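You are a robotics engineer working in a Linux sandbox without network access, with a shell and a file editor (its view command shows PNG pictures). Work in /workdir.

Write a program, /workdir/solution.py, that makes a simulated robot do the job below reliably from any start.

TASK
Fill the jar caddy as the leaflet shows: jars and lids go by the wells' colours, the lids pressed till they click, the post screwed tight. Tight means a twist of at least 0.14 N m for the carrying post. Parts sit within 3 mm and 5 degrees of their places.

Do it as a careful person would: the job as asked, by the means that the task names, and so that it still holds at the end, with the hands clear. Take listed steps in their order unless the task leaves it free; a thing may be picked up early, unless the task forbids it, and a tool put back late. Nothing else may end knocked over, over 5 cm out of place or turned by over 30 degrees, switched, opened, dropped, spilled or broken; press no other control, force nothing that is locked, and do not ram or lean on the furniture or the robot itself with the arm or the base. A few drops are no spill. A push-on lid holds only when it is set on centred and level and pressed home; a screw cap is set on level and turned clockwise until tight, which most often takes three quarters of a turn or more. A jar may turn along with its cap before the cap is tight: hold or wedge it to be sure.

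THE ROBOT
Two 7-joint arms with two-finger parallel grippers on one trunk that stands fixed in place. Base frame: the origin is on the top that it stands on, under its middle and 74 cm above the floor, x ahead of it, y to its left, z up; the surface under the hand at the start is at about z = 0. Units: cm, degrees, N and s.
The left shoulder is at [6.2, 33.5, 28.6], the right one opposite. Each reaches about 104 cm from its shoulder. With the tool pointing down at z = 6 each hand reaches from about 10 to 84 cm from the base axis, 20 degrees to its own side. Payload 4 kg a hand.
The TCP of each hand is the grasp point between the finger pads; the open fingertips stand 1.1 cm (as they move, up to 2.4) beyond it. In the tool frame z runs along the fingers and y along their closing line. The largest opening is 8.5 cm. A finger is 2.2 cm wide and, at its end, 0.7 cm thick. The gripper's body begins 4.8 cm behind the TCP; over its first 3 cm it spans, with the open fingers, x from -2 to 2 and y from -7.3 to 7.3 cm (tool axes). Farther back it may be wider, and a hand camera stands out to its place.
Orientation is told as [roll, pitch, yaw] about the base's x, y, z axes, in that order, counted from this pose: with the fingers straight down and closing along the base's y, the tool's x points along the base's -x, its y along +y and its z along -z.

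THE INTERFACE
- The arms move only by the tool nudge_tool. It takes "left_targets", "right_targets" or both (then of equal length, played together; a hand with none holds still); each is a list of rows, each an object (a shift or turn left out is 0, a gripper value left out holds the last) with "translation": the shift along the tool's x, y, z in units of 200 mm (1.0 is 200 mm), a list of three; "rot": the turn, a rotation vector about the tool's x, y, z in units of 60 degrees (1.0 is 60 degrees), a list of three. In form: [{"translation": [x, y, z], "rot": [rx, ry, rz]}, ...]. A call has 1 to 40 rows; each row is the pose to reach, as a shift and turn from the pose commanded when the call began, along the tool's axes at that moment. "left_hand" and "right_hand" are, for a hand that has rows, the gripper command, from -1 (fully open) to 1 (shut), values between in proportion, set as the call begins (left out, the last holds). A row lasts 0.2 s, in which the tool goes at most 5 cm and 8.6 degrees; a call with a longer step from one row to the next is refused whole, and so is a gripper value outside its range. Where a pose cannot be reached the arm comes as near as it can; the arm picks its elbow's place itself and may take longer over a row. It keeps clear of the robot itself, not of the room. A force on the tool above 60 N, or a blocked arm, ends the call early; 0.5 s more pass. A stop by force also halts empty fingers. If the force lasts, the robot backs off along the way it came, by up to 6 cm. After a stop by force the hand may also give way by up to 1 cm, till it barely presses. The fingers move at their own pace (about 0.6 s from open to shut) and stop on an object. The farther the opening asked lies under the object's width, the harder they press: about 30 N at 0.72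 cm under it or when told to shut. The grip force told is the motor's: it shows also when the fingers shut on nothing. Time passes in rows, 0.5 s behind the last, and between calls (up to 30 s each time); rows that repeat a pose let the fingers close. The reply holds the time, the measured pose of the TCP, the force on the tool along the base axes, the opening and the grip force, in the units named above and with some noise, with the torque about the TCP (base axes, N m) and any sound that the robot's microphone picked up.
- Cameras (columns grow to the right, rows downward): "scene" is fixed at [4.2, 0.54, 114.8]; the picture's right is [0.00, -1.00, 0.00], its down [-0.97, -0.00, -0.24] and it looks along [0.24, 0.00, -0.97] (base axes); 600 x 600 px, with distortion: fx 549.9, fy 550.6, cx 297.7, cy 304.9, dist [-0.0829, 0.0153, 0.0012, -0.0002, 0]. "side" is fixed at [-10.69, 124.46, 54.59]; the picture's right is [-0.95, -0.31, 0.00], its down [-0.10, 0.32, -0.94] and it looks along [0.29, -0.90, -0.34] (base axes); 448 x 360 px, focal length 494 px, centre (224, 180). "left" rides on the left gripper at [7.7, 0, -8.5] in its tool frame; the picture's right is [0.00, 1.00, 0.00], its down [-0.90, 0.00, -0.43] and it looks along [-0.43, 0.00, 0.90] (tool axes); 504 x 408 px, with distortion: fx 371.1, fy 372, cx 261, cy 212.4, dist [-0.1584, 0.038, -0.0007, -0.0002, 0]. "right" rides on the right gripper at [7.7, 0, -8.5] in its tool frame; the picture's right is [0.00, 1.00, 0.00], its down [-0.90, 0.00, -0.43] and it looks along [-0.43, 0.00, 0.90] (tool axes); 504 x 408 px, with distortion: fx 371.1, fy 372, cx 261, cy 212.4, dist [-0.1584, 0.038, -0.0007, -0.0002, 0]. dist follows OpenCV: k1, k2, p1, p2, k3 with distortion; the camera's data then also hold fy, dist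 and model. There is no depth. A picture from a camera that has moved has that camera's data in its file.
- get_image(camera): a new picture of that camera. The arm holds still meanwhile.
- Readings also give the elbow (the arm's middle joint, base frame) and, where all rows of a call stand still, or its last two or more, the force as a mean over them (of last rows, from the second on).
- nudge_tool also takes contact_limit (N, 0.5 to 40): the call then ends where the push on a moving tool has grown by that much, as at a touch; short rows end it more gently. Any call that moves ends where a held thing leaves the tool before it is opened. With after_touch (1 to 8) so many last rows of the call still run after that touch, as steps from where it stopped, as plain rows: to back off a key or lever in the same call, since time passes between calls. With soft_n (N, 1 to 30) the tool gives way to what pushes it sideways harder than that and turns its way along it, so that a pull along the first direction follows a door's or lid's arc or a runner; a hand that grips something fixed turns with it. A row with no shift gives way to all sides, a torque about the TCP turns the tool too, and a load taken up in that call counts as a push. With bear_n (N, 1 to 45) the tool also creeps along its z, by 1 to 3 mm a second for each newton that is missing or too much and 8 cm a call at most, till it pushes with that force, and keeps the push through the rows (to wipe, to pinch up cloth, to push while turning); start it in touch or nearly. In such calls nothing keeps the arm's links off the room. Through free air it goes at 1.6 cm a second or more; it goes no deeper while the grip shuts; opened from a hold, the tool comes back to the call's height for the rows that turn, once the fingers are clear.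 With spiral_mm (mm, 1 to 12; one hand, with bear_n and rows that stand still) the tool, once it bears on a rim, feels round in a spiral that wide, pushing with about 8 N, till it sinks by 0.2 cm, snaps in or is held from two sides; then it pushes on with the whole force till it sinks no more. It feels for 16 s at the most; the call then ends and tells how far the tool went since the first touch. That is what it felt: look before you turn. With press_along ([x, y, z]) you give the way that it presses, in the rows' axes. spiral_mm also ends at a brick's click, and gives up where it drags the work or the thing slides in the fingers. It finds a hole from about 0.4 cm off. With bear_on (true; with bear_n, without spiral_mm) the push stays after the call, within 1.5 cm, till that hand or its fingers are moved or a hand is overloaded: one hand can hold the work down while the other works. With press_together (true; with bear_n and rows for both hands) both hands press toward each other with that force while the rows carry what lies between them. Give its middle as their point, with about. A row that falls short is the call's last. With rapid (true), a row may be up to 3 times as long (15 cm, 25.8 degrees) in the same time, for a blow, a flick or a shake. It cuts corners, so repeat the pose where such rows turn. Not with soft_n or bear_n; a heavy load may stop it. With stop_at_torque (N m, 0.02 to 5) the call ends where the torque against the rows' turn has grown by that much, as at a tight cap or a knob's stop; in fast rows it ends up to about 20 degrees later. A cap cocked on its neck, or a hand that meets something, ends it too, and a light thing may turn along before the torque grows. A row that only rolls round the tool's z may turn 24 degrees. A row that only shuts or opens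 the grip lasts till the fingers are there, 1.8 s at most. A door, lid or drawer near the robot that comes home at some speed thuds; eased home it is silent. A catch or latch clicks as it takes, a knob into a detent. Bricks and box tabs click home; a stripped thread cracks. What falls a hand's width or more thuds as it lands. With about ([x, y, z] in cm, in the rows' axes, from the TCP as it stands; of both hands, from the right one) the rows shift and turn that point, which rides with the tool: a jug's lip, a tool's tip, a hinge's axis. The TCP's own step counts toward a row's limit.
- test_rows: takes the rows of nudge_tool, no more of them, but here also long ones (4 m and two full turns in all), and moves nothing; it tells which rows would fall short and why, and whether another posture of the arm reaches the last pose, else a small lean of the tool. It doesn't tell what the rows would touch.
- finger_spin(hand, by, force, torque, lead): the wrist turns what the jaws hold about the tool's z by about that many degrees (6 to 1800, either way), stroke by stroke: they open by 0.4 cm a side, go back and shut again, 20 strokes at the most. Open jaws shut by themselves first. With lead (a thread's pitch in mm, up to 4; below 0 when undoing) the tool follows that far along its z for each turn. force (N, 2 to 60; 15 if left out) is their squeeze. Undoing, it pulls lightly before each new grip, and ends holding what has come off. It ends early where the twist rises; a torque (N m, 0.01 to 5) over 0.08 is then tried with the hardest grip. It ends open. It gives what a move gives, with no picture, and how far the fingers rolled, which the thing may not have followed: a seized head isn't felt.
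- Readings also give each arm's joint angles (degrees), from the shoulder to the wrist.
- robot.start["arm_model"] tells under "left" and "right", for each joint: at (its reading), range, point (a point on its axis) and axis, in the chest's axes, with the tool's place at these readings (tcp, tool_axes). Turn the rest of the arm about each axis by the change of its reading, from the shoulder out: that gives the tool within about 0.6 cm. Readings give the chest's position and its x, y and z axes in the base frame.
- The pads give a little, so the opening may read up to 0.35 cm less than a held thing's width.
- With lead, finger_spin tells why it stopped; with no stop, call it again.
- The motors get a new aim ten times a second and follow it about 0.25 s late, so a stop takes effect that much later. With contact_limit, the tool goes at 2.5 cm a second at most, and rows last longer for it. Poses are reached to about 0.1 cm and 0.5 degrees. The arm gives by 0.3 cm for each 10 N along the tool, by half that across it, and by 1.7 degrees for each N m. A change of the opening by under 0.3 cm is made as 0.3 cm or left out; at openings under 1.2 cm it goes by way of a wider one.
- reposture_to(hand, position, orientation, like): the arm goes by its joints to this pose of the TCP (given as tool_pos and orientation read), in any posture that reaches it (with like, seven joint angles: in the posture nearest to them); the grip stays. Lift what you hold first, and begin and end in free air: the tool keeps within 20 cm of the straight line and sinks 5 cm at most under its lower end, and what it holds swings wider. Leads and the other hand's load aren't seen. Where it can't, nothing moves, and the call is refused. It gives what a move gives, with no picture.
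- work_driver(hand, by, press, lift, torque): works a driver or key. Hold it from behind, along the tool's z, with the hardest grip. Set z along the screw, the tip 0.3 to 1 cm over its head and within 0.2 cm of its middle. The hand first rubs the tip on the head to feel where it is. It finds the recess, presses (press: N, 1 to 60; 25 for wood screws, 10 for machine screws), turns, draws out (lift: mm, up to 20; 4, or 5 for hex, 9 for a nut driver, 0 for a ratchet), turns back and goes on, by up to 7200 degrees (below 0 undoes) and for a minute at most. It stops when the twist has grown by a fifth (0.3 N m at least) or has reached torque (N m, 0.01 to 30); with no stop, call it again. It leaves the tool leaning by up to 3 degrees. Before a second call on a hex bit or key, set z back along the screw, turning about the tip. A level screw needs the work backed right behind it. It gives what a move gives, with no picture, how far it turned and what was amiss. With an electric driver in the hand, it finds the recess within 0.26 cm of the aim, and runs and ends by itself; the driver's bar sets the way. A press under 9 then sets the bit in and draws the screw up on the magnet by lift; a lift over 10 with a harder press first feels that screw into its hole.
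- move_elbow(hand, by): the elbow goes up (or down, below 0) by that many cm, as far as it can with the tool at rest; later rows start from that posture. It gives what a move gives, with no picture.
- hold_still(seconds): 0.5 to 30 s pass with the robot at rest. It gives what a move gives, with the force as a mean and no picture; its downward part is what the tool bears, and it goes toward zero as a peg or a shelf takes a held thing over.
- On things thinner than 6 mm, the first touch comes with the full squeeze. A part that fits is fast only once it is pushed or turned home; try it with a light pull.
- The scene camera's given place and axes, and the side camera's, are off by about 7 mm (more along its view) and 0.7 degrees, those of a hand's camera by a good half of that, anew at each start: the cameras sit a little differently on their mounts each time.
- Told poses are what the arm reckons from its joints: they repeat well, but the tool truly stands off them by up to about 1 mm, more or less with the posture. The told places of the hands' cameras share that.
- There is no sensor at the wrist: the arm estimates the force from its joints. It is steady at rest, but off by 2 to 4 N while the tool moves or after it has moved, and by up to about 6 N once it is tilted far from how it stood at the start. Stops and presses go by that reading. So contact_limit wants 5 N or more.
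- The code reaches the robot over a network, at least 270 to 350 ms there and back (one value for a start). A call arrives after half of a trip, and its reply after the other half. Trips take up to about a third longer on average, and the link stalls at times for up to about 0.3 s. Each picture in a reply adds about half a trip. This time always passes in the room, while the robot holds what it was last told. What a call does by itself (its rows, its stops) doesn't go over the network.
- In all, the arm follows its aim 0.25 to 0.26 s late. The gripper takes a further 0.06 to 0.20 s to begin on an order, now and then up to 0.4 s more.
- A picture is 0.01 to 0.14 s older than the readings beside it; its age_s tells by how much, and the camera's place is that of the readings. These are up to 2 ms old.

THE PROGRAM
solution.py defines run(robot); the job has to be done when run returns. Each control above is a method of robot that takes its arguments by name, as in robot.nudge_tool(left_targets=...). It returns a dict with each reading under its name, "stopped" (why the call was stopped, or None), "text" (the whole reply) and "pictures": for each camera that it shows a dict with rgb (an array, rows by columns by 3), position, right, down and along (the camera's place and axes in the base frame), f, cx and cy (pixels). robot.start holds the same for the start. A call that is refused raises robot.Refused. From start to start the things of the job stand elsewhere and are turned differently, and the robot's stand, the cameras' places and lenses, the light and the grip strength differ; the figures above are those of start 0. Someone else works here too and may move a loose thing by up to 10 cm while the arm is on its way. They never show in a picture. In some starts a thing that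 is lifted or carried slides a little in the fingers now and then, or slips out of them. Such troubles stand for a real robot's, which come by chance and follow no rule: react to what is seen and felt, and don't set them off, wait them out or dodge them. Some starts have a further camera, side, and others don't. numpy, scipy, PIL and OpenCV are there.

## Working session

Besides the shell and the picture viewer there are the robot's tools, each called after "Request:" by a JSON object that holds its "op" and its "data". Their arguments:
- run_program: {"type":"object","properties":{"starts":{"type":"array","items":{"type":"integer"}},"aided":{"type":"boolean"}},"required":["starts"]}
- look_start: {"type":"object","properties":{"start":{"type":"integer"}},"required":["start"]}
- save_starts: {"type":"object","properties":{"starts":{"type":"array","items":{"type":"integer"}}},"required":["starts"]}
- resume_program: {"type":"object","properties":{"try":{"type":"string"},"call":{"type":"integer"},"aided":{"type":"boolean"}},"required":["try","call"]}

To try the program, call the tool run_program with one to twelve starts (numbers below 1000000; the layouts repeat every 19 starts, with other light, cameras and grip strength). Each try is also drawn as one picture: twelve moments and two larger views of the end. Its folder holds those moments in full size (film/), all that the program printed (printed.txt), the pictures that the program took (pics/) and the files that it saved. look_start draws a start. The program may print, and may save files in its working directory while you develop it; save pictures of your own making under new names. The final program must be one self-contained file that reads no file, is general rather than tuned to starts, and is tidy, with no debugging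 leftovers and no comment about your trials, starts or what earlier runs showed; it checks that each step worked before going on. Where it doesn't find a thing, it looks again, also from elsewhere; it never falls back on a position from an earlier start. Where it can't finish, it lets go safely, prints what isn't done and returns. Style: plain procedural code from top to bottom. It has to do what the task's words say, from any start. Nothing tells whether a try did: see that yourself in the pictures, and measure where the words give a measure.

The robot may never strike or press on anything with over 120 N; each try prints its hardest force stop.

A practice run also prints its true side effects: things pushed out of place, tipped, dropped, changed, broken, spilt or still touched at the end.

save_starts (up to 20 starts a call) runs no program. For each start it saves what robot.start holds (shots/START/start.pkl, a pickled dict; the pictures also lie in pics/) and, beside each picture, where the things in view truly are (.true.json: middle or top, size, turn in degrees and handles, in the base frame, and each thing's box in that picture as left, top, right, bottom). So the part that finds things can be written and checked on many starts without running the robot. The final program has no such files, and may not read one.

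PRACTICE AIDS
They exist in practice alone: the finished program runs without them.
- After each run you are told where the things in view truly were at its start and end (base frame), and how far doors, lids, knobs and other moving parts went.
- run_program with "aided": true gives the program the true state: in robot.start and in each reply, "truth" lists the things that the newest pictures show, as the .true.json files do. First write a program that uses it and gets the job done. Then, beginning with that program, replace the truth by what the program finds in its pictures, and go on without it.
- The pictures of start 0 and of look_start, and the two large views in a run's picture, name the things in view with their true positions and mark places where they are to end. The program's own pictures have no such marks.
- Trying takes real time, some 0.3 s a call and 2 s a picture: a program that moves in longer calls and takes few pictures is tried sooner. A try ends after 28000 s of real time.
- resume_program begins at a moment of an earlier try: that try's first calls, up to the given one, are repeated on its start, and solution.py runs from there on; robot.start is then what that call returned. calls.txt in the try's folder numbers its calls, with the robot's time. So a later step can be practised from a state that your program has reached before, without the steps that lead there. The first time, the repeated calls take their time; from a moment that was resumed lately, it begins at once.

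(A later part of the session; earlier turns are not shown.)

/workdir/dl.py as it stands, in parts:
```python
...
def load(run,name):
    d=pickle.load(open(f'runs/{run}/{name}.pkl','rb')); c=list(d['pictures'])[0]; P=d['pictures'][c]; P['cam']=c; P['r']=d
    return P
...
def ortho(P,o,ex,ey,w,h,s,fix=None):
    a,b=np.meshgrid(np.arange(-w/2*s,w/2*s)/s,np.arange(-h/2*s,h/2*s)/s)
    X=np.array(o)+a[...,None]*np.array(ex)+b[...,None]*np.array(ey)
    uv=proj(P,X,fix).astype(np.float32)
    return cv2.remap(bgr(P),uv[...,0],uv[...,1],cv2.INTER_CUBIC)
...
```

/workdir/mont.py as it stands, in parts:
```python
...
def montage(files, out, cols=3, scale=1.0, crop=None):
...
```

View /workdir/v/m.png

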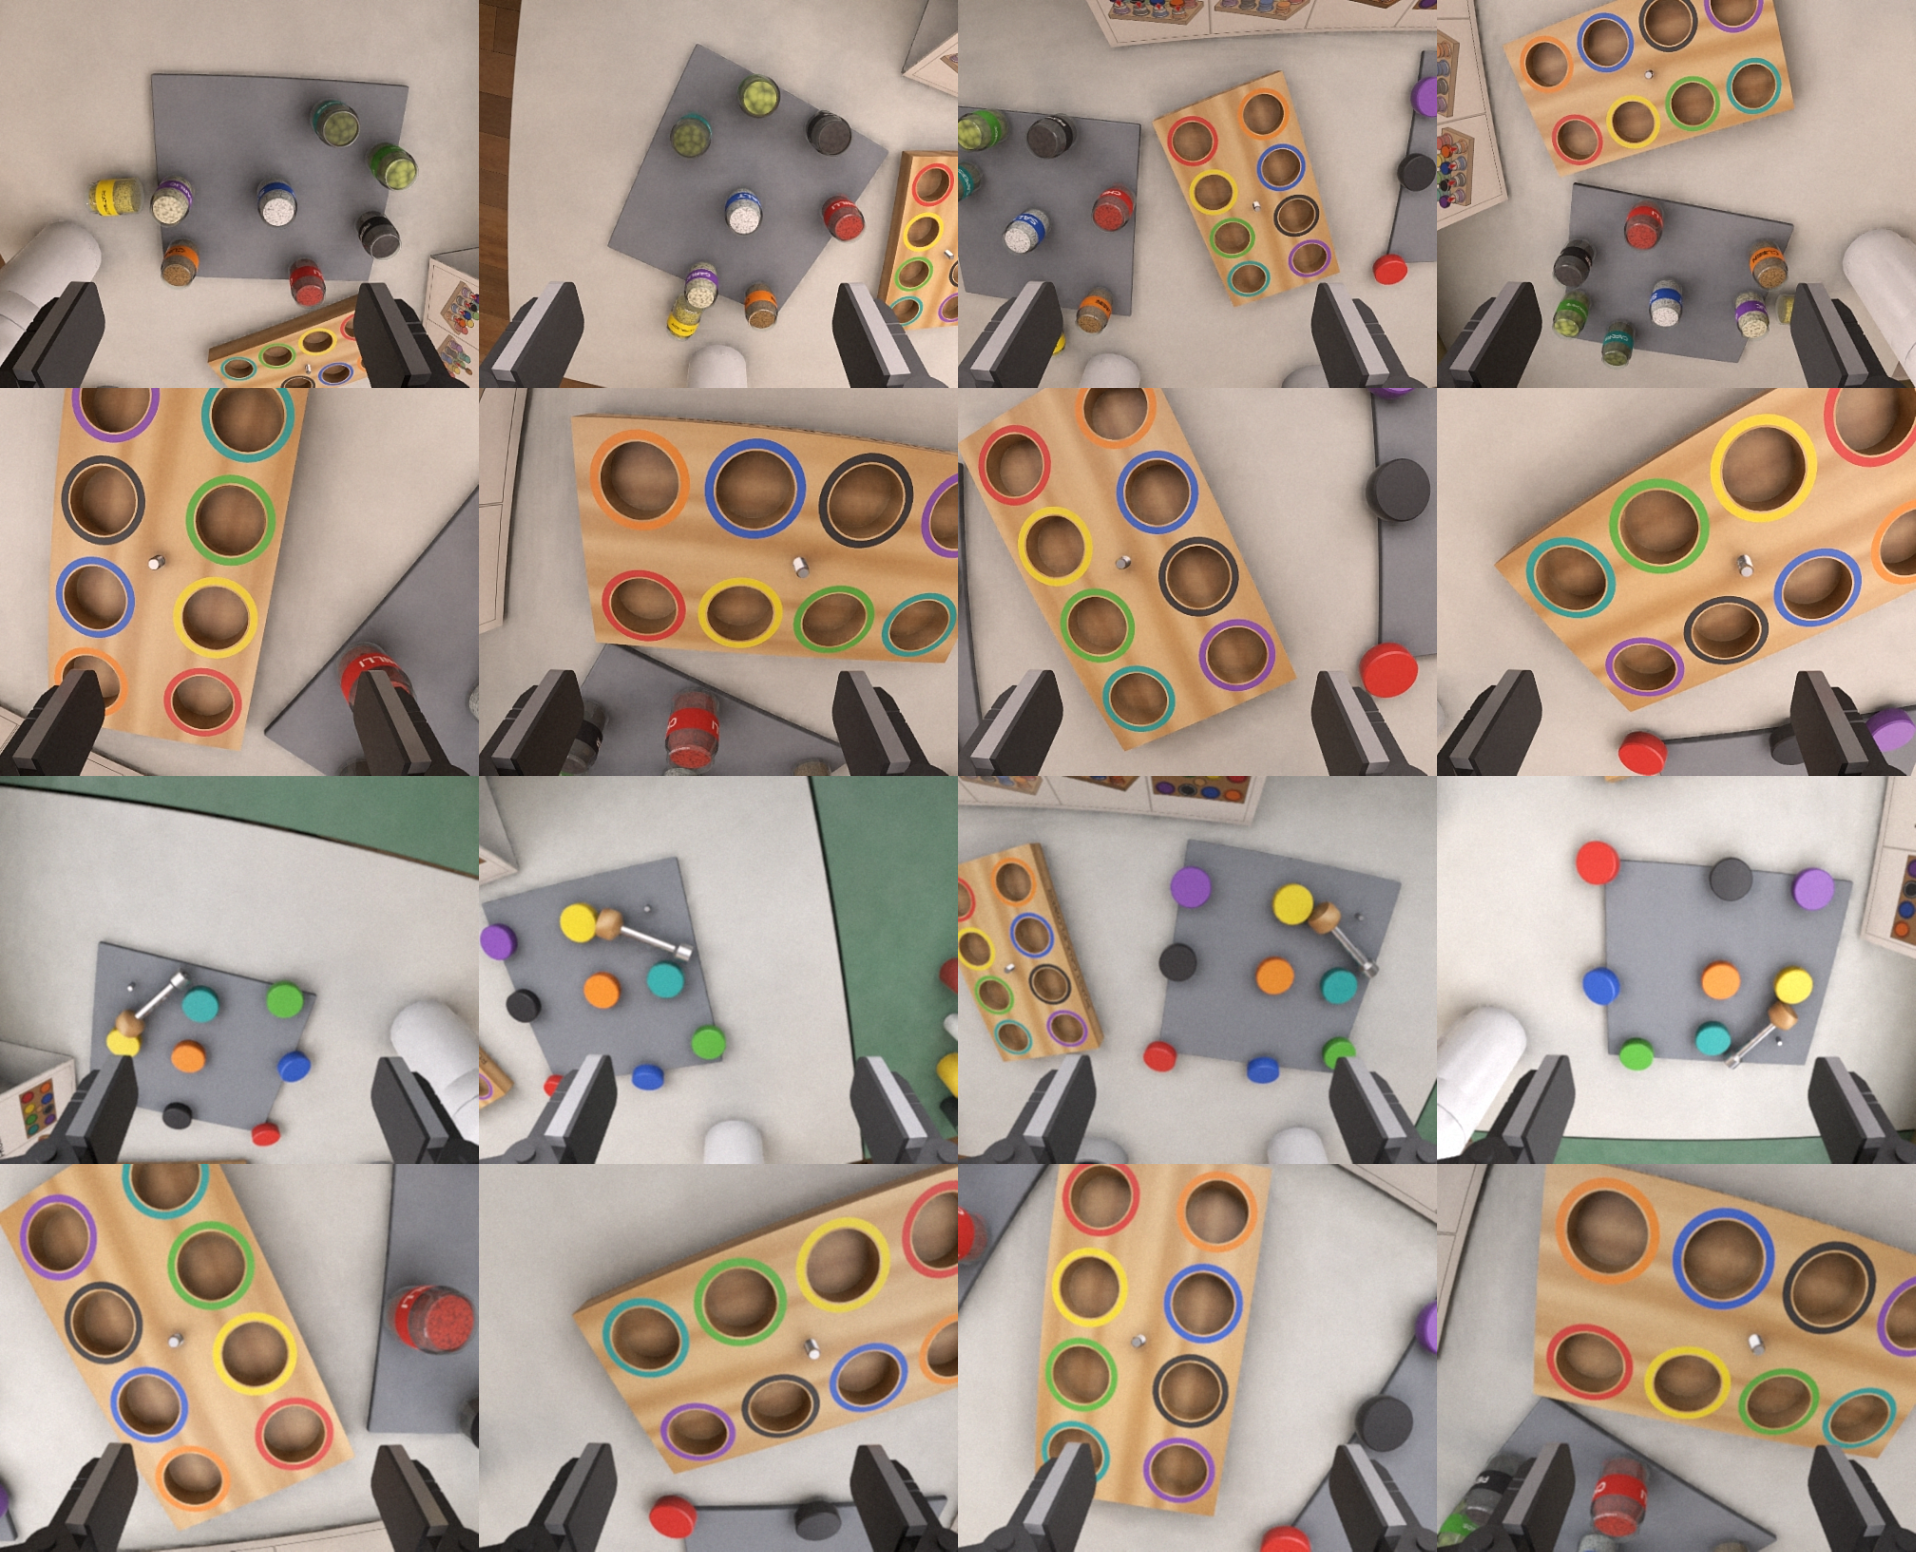

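```bash
cd /workdir && ls && cat src/arm0.py && cat dl.py && cat mont.py && ls runs
```

```text
cal0.npy
cal0.py
dl.py
kin.py
mont.py
pics
runs
shots
solution.py
src
start0
v
xlib.py
import numpy as np, cv2, pickle
from scipy.spatial.transform import Rotation as Rot
UP=np.array([0,0,1.]); R0=np.diag([-1.,1.,-1.])
SG={'left':np.array([-1,1,1,1,1,1,1]),'right':np.array([1,1,-1,1,-1,1,-1])}
SH={'left':np.array([6,33,28.58]),'right':np.array([6,-33,28.58])}
L1,L2,L3=42.08,31.44,30.95
CAM=np.array([7.7,0,-8.5]); CAL=np.array([-0.4315,0,0.9021])
S={}; LOG=[]
def ori(rpy): return Rot.from_euler('xyz',rpy,degrees=True).as_matrix()@R0
def rpy(R): return Rot.from_matrix(R@R0).as_euler('xyz',degrees=True)
def RR(yaw,tilt=0): return ori([0,tilt,yaw])
def fk(h,q):
    A=Rot.from_euler('ZYZ',q[:,:3],degrees=True); B=A*Rot.from_euler('y',q[:,3:4],degrees=True); C=B*Rot.from_euler('ZYZ',q[:,4:],degrees=True)
    E=SH[h]+L1*A.apply(UP); W=E+L2*B.apply(UP)
    return W+L3*C.apply(UP), C.as_matrix()*[-1,-1,1]
def ik(h,p,R):
    W=p-L3*R[:,2]-SH[h]; d=np.linalg.norm(W); q=np.zeros(7)
    q[0]=np.arctan2(W[1],W[0]); q[3]=np.arccos(np.clip((d*d-L1*L1-L2*L2)/(2*L1*L2),-1,1))
    q[1]=np.arccos(W[2]/d)-np.arctan2(L2*np.sin(q[3]),L1+L2*np.cos(q[3]))
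    M=Rot.from_euler('ZY',[q[0],q[1]+q[3]]).as_matrix().T@(R*[-1,-1,1])
    q[4:]=np.arctan2(M[1,2],M[0,2]),np.arccos(M[2,2]),np.arctan2(M[2,1],-M[2,0])
    return np.degrees(q)
def pose(h): return np.array(S['r'][h+'_tool_pos']),ori(S['r'][h+'_orientation'])
def joints(h): return np.array(S['r'][h+'_joint angles'])*SG[h]
def travel(h,p,R):
    p=np.array(p,float); q1=ik(h,p,R); q0=joints(h); p0,Ra=pose(h)
    t=np.linspace(0,1,200)[:,None]; P,Rs=fk(h,q0+t*(q1-q0)); P+=(1-t)*(p0-P[0])+t*(p-P[-1])
    rr=Rot.from_matrix(Rs)
    cost=np.r_[0,np.cumsum(np.maximum(np.linalg.norm(np.diff(P,axis=0),axis=1)/4.3,np.degrees((rr[:-1].inv()*rr[1:]).magnitude())/7.5))]
    idx=np.minimum(np.searchsorted(cost,np.linspace(0,cost[-1],int(cost[-1])+2)[1:]),199)
    while len(idx):
        part,idx=idx[:20],idx[20:]
        p0,Ra=pose(h)
        rows=[{'translation':list(Ra.T@(P[i]-p0)/20),'rot':list(Rot.from_matrix(Ra.T@Rs[i]).as_rotvec(degrees=True)/60)} for i in part]
        try: S['r']=S['robot'].nudge_tool(**{h+'_targets':rows})
        except S['robot'].Refused as e: print('refused',e); break
    err=np.linalg.norm(pose(h)[0]-p); dq=joints(h)-q1
    print(S['r']['time_s'],h,p.round(),q1.round(),'dq',dq.round(),'err',round(err,2),S['r']['stopped'])
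    if err>1 or abs(dq[4:]).max()>25:
        try: S['r']=S['robot'].reposture_to(hand=h,position=list(p),orientation=list(rpy(R)),like=list(q1*SG[h])); print('  rep',S['r']['time_s'],(joints(h)-q1).round())
        except S['robot'].Refused as e: print('refused',e)
def snap(h,tag):
    r=S['robot'].get_image(camera=h); P=dict(r['pictures'][h]); P.update(cam=h,tag=tag,r={k:v for k,v in S['r'].items() if k not in('pictures','arm_model')},truth=r.get('truth')); LOG.append(P); return r
def view(h,c,yaw,tilt,tag):
    R=RR(yaw,tilt); travel(h,np.array(c)-R@CAM,R); return snap(h,tag)
def run(robot):
    S['robot']=robot; S['r']=robot.start
    T={t['name']:t for t in robot.start['truth']}; c=np.array(T['jar caddy']['centre'])
    for h,s in (('right',-1),('left',1)):
        travel(h,[32,s*52,32],RR(s*140))
    for h,s in (('left',1),('right',-1)):
        view(h,[34,s*54,40],s*260,0,'s'); view(h,[50,s*44,42],s*195,3,'s'); view(h,[52,s*14,42],s*175,3,'s'); view(h,[33,s*6,40],s*90,0,'s')
        az=np.degrees(np.arctan2(c[1]-s*33,c[0]-6))
        for y,t,d,off in ((65,12,25,5),(150,-5,24,-5),(210,15,27,5),(295,-5,23,-4)):
            R=RR(az+s*y,t); view(h,c+R[:,1]*off-R@CAL*d-R[:,0]*3,az+s*y,t,'c')
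        travel(h,[32,s*52,32],RR(s*180))
    snap('scene','scene')
    pickle.dump(LOG,open('log.pkl','wb'))
import pickle, numpy as np, cv2
np.set_printoptions(precision=3,suppress=True,linewidth=200)
def load(run,name):
    d=pickle.load(open(f'runs/{run}/{name}.pkl','rb')); c=list(d['pictures'])[0]; P=d['pictures'][c]; P['cam']=c; P['r']=d
    return P
def bgr(P): return np.ascontiguousarray(P['rgb'][:,:,::-1])
from scipy.spatial.transform import Rotation as Rot
from scipy.optimize import least_squares
from scipy.ndimage import map_coordinates
def camRp(P,fix=None):
    R=np.array([P['right'],P['down'],P['along']]).T; p=np.array(P['position'],float)
    u,s,vt=np.linalg.svd(R); R=u@vt
    if fix is not None:
        p=p+R@fix[:3]; R=R@Rot.from_rotvec(fix[3:6],degrees=True).as_matrix()
    return R,p
def proj(P,X,fix=None):
    R,p=camRp(P,fix); c=(np.asarray(X,float)-p)@R
    x=c[...,0]/c[...,2]; y=c[...,1]/c[...,2]
    k1,k2,p1,p2,k3=P.get('dist',np.zeros(5)); r2=x*x+y*y; g=1+k1*r2+k2*r2*r2+k3*r2**3
    xd=x*g+2*p1*x*y+p2*(r2+2*x*x); yd=y*g+p1*(r2+2*y*y)+2*p2*x*y
    return np.stack([P['f']*xd+P['cx'],P.get('fy',P['f'])*yd+P['cy']],-1)
def ortho(P,o,ex,ey,w,h,s,fix=None):
    a,b=np.meshgrid(np.arange(-w/2*s,w/2*s)/s,np.arange(-h/2*s,h/2*s)/s)
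    X=np.array(o)+a[...,None]*np.array(ex)+b[...,None]*np.array(ey)
    uv=proj(P,X,fix).astype(np.float32)
    return cv2.remap(bgr(P),uv[...,0],uv[...,1],cv2.INTER_CUBIC)
def grid(im,w,h,s,step=1):
    for x in np.arange(-int(w/2),int(w/2)+1,step):
        c=int((x+w/2)*s); cv2.line(im,(c,0),(c,8),(255,255,0),1); cv2.putText(im,str(x),(c-5,20),0,0.35,(255,255,0),1)
        for y in np.arange(-int(h/2),int(h/2)+1,step): cv2.circle(im,(c,int((y+h/2)*s)),1,(255,255,0),-1)
    for y in np.arange(-int(h/2),int(h/2)+1,step):
        c=int((y+h/2)*s); cv2.putText(im,str(y),(2,c+4),0,0.35,(255,255,0),1)
    return im
import sys, cv2, numpy as np
def montage(files, out, cols=3, scale=1.0, crop=None):
    ims=[]
    for f in files:
        im=cv2.imread(f) if isinstance(f,str) else f
        if crop: im=im[crop[1]:crop[3],crop[0]:crop[2]]
        im=cv2.resize(im,None,fx=scale,fy=scale,interpolation=cv2.INTER_CUBIC if scale>1 else cv2.INTER_AREA)
        if isinstance(f,str): cv2.putText(im,f[-34:],(3,12),cv2.FONT_HERSHEY_SIMPLEX,0.4,(0,255,255),1)
        ims.append(im)
    h=max(i.shape[0] for i in ims); w=max(i.shape[1] for i in ims)
    rows=(len(ims)+cols-1)//cols
    M=np.zeros((rows*h,cols*w,3),np.uint8)
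    for k,i in enumerate(ims):
        M[k//cols*h:k//cols*h+i.shape[0],k%cols*w:k%cols*w+i.shape[1]]=i
    cv2.imwrite(out,M)
if __name__=='__main__':
    montage(sys.argv[4:],sys.argv[1],int(sys.argv[2]),float(sys.argv[3]))
002_start0
003_start0
004_start0
005_start0
006_start0
007_start0
008_start0
009_start0
010_start0
011_start19
011_start29
```

```bash
cd /workdir && cat xlib.py && cat cal0.py && cat shots/0/pics/000_scene.true.json | head -60
```

```text
import numpy as np, cv2, pickle, time
from scipy.spatial.transform import Rotation as Rot
R0=np.diag([-1.,1.,-1.])
S={}
def ori(rpy): return Rot.from_euler('xyz',rpy,degrees=True).as_matrix()@R0
def rpy(R): return Rot.from_matrix(R@R0).as_euler('xyz',degrees=True)
def note(r):
    S['r']=r
    return r
def pose(h):
    r=S['r']; return np.array(r[h+'_tool_pos'],float), ori(r[h+'_orientation'])
def rows_to(h,p,R,step=4.5,turn=8.0):
    p0,Ra=pose(h)
    d=Ra.T@(np.array(p,float)-p0); w=Rot.from_matrix(Ra.T@R).as_rotvec(degrees=True)
    n=max(1,int(np.ceil(max(np.linalg.norm(d)/step,np.linalg.norm(w)/turn))))
    return [{'translation':list(d*k/n/20),'rot':list(w*k/n/60)} for k in range(1,n+1)]
def go(h,p,R,grip=None,step=4.5,turn=8.0,**kw):
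    rows=rows_to(h,p,R,step,turn)
    a={h+'_targets':rows[:40]}
    if grip is not None: a[h+'_hand']=grip
    r=note(S['robot'].nudge_tool(**a,**kw))
    return r
def snap(c,name=None):
    r=S['robot'].get_image(camera=c)
    P=r['pictures'][c]
    if name: pickle.dump({**S['r'],**r},open(name+'.pkl','wb'))
    return P
def brief(r,h):
    print(r['time_s'],h,r[h+'_tool_pos'],r[h+'_orientation'],'F',r[h+'_contact_force'],'T',r[h+'_ft_torque'],'w',r[h+'_grip_width'],r[h+'_finger_force'],'J',r[h+'_joint angles'],'stop',r['stopped'],list(r.get('pictures',{})))
CAM=np.array([7.7,0,-8.5]); CAL=np.array([-0.4315,0,0.9021])
def RR(yaw,tilt=0,roll=0):
    return Rot.from_euler('z',yaw,degrees=True).as_matrix()@ori([roll,tilt,0])
def aim(h,pt,dist,yaw,tilt,roll=0):
    R=RR(yaw,tilt,roll); c=np.array(pt,float)-R@CAL*dist
    return go(h,c-R@CAM,R)
def G(w): return float(np.clip(1-2*w/8.5,-1,1))
def hold(h,grip,n=4):
    return note(S['robot'].nudge_tool(**{h+'_targets':[{}]*n,h+'_hand':grip}))
def go2(h,p,R,**kw):
    go(h,p,R,**kw); return go(h,p,R)
def truth(name,c='scene'):
    for t in S['robot'].get_image(camera=c)['truth']:
        if t['name']==name: print(t); return np.array(t['centre'])
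def extra(r):
    for l in r['text'].split('\n'):
        if not l.startswith(('left_','right_','chest','time_s','truth')): print('   >>',l[:400])
SG={'left':np.array([-1,1,1,1,1,1,1]),'right':np.array([1,1,-1,1,-1,1,-1])}
SH={'left':np.array([6,33,28.58]),'right':np.array([6,-33,28.58])}
def ik(h,p,R,psi=0):
    W=np.array(p)-30.95*R[:,2]-SH[h]; d=np.linalg.norm(W); e=W/d; L1,L2=42.08,31.44
    a=(L1*L1-L2*L2+d*d)/(2*d); b=np.sqrt(max(L1*L1-a*a,1e-3))
    side=np.cross([0,0,1],e); side/=np.linalg.norm(side); up=np.cross(e,side)
    E=a*e+b*(np.cos(np.radians(psi))*up+np.sin(np.radians(psi))*side)
    u=E/np.linalg.norm(E); f=(W-E)/np.linalg.norm(W-E); n=np.cross(u,f); n/=np.linalg.norm(n)
    q=np.zeros(7)
    q[:3]=Rot.from_matrix(np.array([np.cross(n,u),n,u]).T).as_euler('ZYZ',degrees=True)
    if abs(q[2])>90: q[:3]=[q[0]+180,-q[1],q[2]+180]
    q[3]=np.degrees(np.arccos(u@f))
    q[4:]=Rot.from_matrix(np.array([np.cross(n,f),n,f])@R@np.diag([-1,-1,1])).as_euler('ZYZ',degrees=True)
    return np.round((q*SG[h]+180)%360-180,1)
def rep(h,p,R,psi=0):
    q=ik(h,p,R,psi); t=time.time()
    r=note(S['robot'].reposture_to(hand=h,position=[float(x) for x in p],orientation=[float(x) for x in rpy(R)],like=[float(x) for x in q])); print('rep',q,round(time.time()-t,1)); brief(r,h); extra(r); return r
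from dl import *
R='004_start0'
V=[load(R,f'cl{i}') for i in range(7)]+[load(R,f'cr{i}') for i in range(7)]
th=np.linspace(0,2*np.pi,48,endpoint=False)
def model(q):
    x,y,yaw,z,px,py,ro,ri=q[:8]
    c,s=np.cos(np.radians(yaw)),np.sin(np.radians(yaw))
    out=[]
    for i in range(4):
        for j in (-1,1):
            a,b=(i-1.5)*px,j*py/2
            out.append(np.stack([x+c*a-s*b+ro*np.cos(th),y+s*a+c*b+ro*np.sin(th),z+0*th],-1))
    return np.array(out)
def fix(q,P): return q[8:14] if P['cam']=='left' else q[14:20]
q=np.zeros(20); q[:8]=[34.9,-2.3,-14,3.0,6.4,8.4,2.85,2.4]
for rng in [8,6,4,3,2,2]:
    obs=[]
    for P in V:
        X=model(q); uv=proj(P,X,fix(q,P)); t=np.roll(uv,-1,1)-np.roll(uv,1,1); n=np.stack([t[...,1],-t[...,0]],-1); n/=np.linalg.norm(n,axis=-1,keepdims=True)
        n*=np.sign(((uv-uv.mean(1,keepdims=True))*n).sum(-1))[...,None]
        ds=np.arange(-rng-1,rng+1.01,0.25)
        S=uv[:,:,None]+n[:,:,None]*ds[:,None]
        lab=cv2.GaussianBlur(cv2.cvtColor(P['rgb'].astype(np.float32)/255,cv2.COLOR_RGB2Lab),(0,0),0.7)
        C=np.stack([map_coordinates(lab[...,k],[S[...,1],S[...,0]],order=1) for k in range(3)],-1)
        wood=np.median(C[:,:,-1].reshape(-1,3),0)
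        d=np.linalg.norm(C-C[:,:,-1:],axis=-1)
        g=d[...,:-4]-d[...,4:]; k=g.argmax(-1); gm=g.max(-1)
        w=np.maximum(g-0.5*gm[...,None],0)*(abs(np.arange(g.shape[-1])-k[...,None])<8); off=(w*ds[2:-2]).sum(-1)/(w.sum(-1)+1e-9)
        ok=(gm>4)&(uv[...,0]>10)&(uv[...,0]<494)&(uv[...,1]>10)&(uv[...,1]<398)&~((uv[...,1]>255)&(abs(uv[...,0]-261)>110))
        obs.append((ok,(uv+n*off[...,None])[ok],n[ok]))
    def res(q):
        X=model(q); return np.concatenate([((proj(P,X[ok],fix(q,P))-m)*n).sum(-1) for P,(ok,m,n) in zip(V,obs)]+[q[7:8]-2.4])
    s=least_squares(res,q,loss='cauchy',f_scale=max(0.5,rng/4)); q=s.x; print(q,np.median(abs(s.fun)))
np.save('cal0.npy',q)
for P,(ok,m,n) in zip(V,obs):
    def r1(d):
        qq=q.copy(); qq[[0,1,3]]+=d; return ((proj(P,model(qq)[ok],fix(q,P))-m)*n).sum(-1)
    s=least_squares(r1,np.zeros(3),loss='cauchy',f_scale=0.5); print(P['cam'],s.x,np.median(abs(s.fun)),ok.sum())
{"time_s": 0.0, "things": [{"name": "jar caddy", "centre": [34.9, -2.3, 2.3], "size": [26.4, 14.8, 4.5], "yaw": -14.0, "tilt": 0, "foot_top_z": [0.0, 4.5], "box": [267, 223, 364, 357]}, {"name": "caper jar", "centre": [40.4, 33.8, 3.8], "size": [4.2, 4.2, 6.0], "yaw": 103.0, "tilt": 0, "foot_top_z": [0.8, 6.8], "box": [134, 247, 160, 273]}, {"name": "pistachio jar", "centre": [43.2, 27.6, 3.8], "size": [4.2, 4.2, 6.0], "yaw": -102.0, "tilt": 0, "foot_top_z": [0.8, 6.8], "box": [165, 234, 189, 261]}, {"name": "lemon zest jar", "centre": [26.2, 46.5, 2.1], "size": [4.2, 4.2, 6.0], "yaw": -8.0, "tilt": 90, "foot_top_z": [-0.9, 5.0], "box": [68, 315, 103, 338]}, {"name": "chilli jar", "centre": [34.7, 19.0, 3.8], "size": [4.2, 4.2, 6.0], "yaw": -171.0, "tilt": 0, "foot_top_z": [0.8, 6.8], "box": [204, 273, 227, 299]}, {"name": "garlic jar", "centre": [17.0,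 27.5, 3.0], "size": [4.2, 4.2, 6.0], "yaw": 83.0, "tilt": 0, "foot_top_z": [0.0, 6.0], "box": [158, 359, 183, 382]}, {"name": "pepper jar", "centre": [46.2, 16.8, 3.8], "size": [4.2, 4.2, 6.0], "yaw": -90.0, "tilt": 0, "foot_top_z": [0.8, 6.8], "box": [219, 239, 239, 248]}, {"name": "salt jar", "centre": [37.0, 27.2, 3.8], "size": [4.2, 4.2, 6.0], "yaw": -90.0, "tilt": 0, "foot_top_z": [0.8, 6.8], "box": [165, 262, 189, 288]}, {"name": "cumin jar", "centre": [28.0, 18.7, 3.8], "size": [4.2, 4.2, 6.0], "yaw": -90.0, "tilt": 0, "foot_top_z": [0.8, 6.8], "box": [204, 306, 227, 330]}, {"name": "teal lid", "centre": [40.1, -44.1, 1.6], "size": [4.6, 4.6, 1.6], "yaw": -22.0, "tilt": 0, "foot_top_z": [0.8, 2.4], "box": [496, 256, 519, 278]}, {"name": "green lid", "centre": [28.0, -35.3, 1.6], "size": [4.6, 4.6, 1.6], "yaw": -71.0, "tilt": 0, "foot_top_z": [0.8, 2.4], "box": [460, 310, 484, 332]}, {"name": "yellow lid", "centre": [47.3, -33.0, 1.6], "size": [4.6, 4.6, 1.6], "yaw": -115.0, "tilt": 0, "foot_top_z": [0.8, 2.4], "box": [445, 224, 467, 246]}, {"name": "red lid", "centre": [28.0, -23.7, 1.6], "size": [4.6, 4.6, 1.6], "yaw": 90.0, "tilt": 0, "foot_top_z": [0.8, 2.4], "box": [406, 310, 429, 332]}, {"name": "purple lid", "centre": [43.6, -21.7, 1.6], "size": [4.6, 4.6, 1.6], "yaw": 108.0, "tilt": 0, "foot_top_z": [0.8, 2.4], "box": [394, 239, 416, 261]}, {"name": "black lid", "centre": [37.0, -23.7, 1.6], "size": [4.6, 4.6, 1.6], "yaw": 90.0, "tilt": 0, "foot_top_z": [0.8, 2.4], "box": [404, 269, 426, 291]}, {"name": "blue lid", "centre": [15.9, -30.3, 0.8], "size": [4.6, 4.6, 1.6], "yaw": -5.0, "tilt": 0, "foot_top_z": [0.0, 1.6], "box": [439, 368, 463, 390]}]}
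```

View /workdir/start0/pics/000_scene.png

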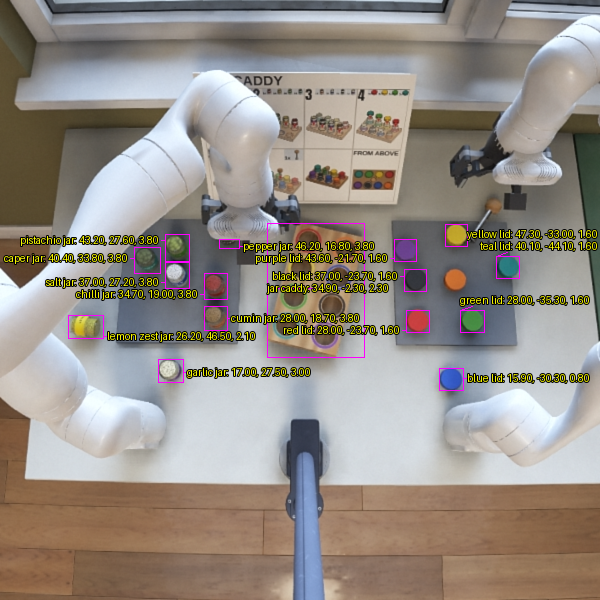

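```bash
cd /workdir && python -c "
from mont import *
import pickle
L=pickle.load(open('runs/011_start29/log.pkl','rb'))
montage([P['rgb'][:,:,::-1].copy() for P in L if P['cam']!='scene'],'v/a.png',4,0.9)
"
```

```text
(no output)
```

View /workdir/v/a.png

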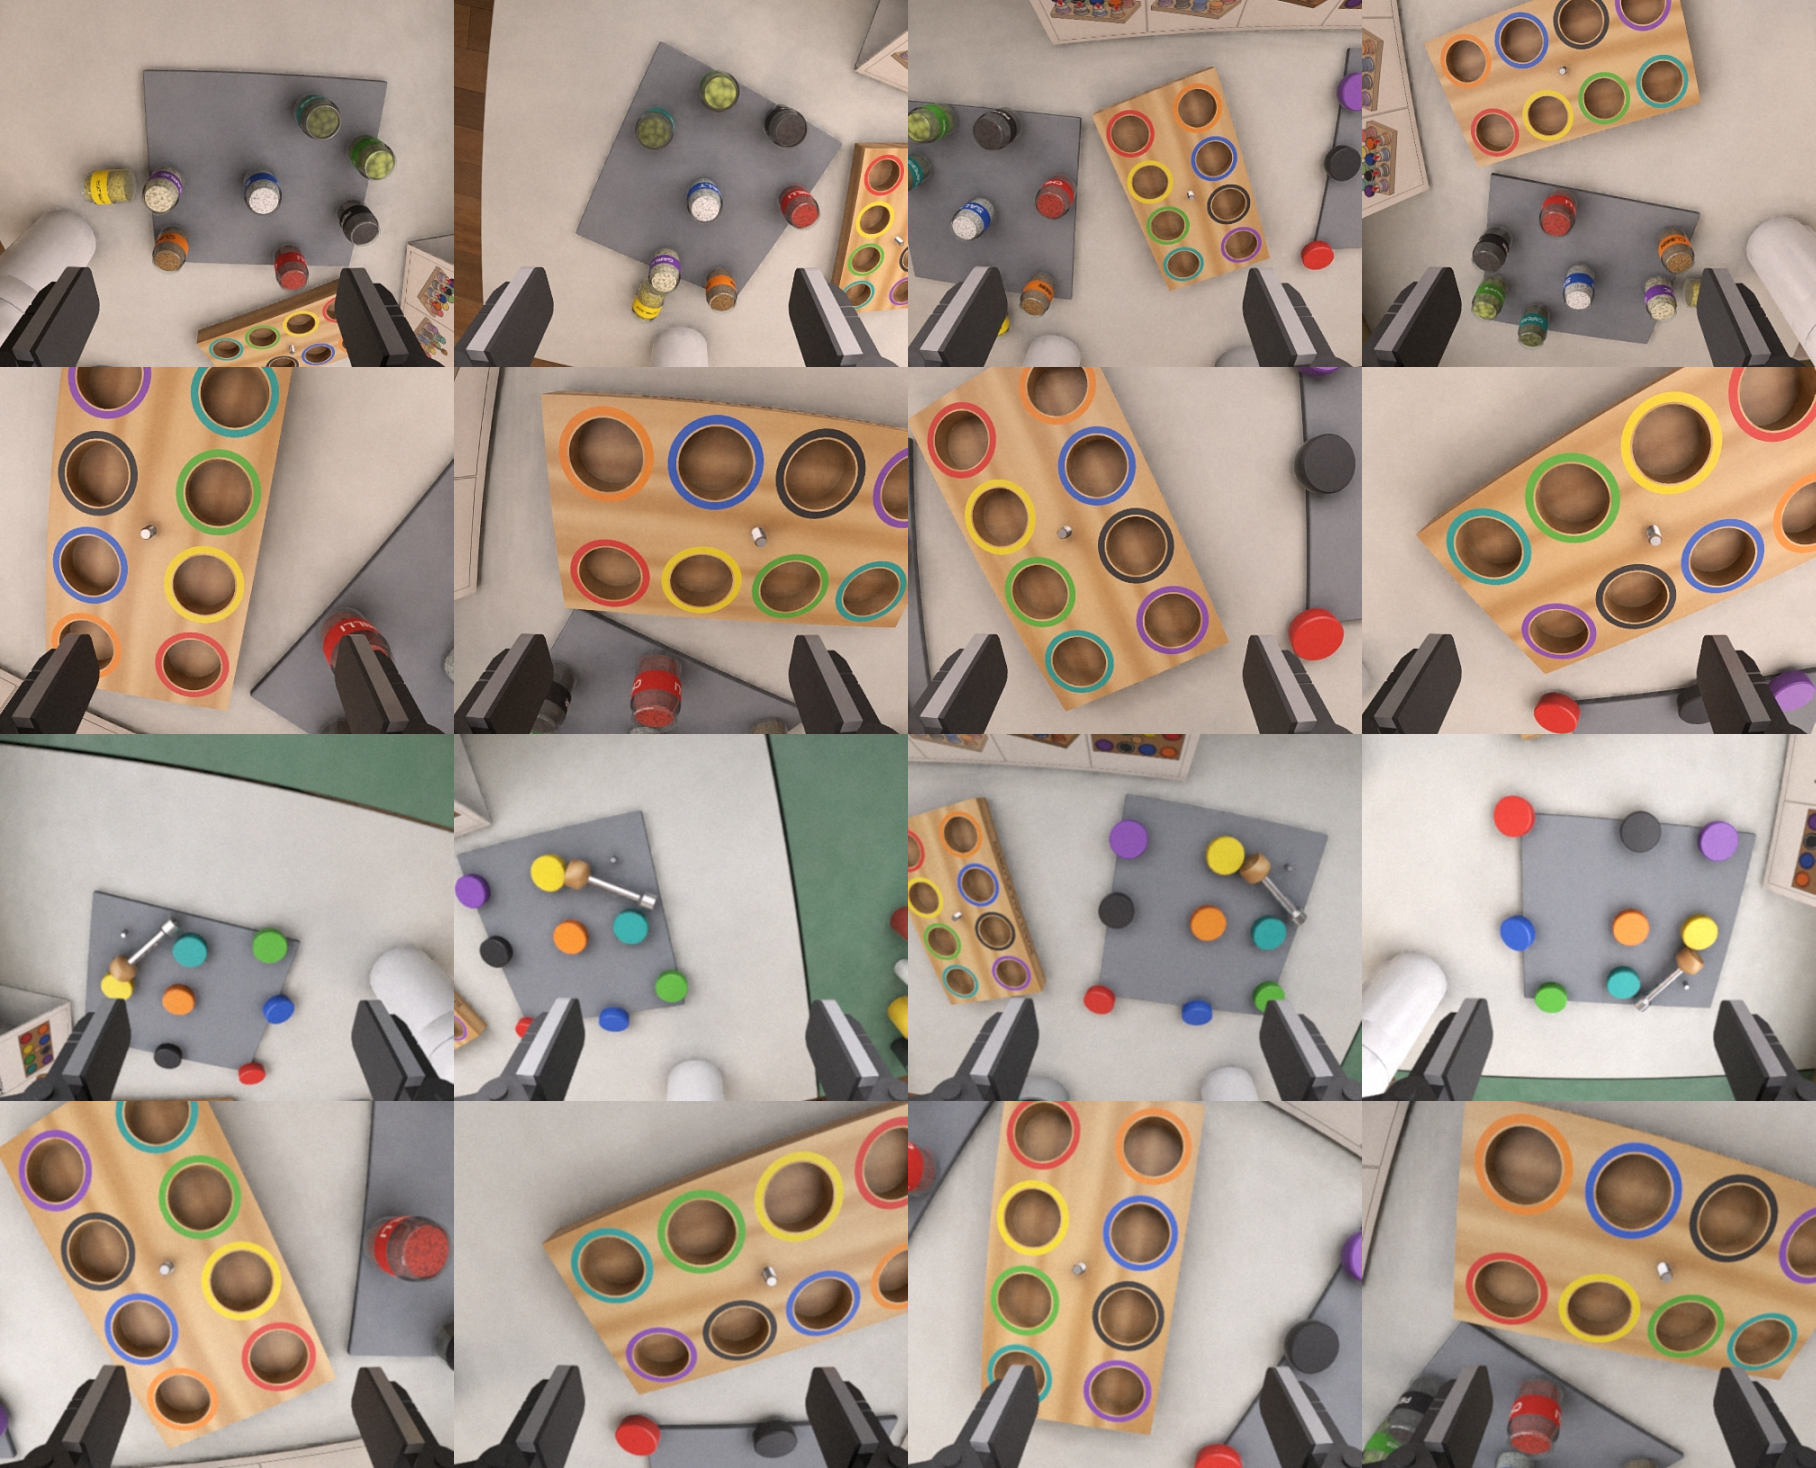

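```bash
cd /workdir && python -c "
from dl import *
from mont import *
import json
ims=[]
for s in range(19):
    d=pickle.load(open(f'shots/{s}/start.pkl','rb')); P=d['pictures']['scene']
    im=ortho(P,[36,0,1],[0,-1,0],[-1,0,0],150,84,3.2)
    cv2.putText(im,str(s),(5,20),0,0.7,(0,0,255),2)
    ims.append(im)
montage(ims,'v/a.png',4,1.0)
"
```

```text
(no output)
```

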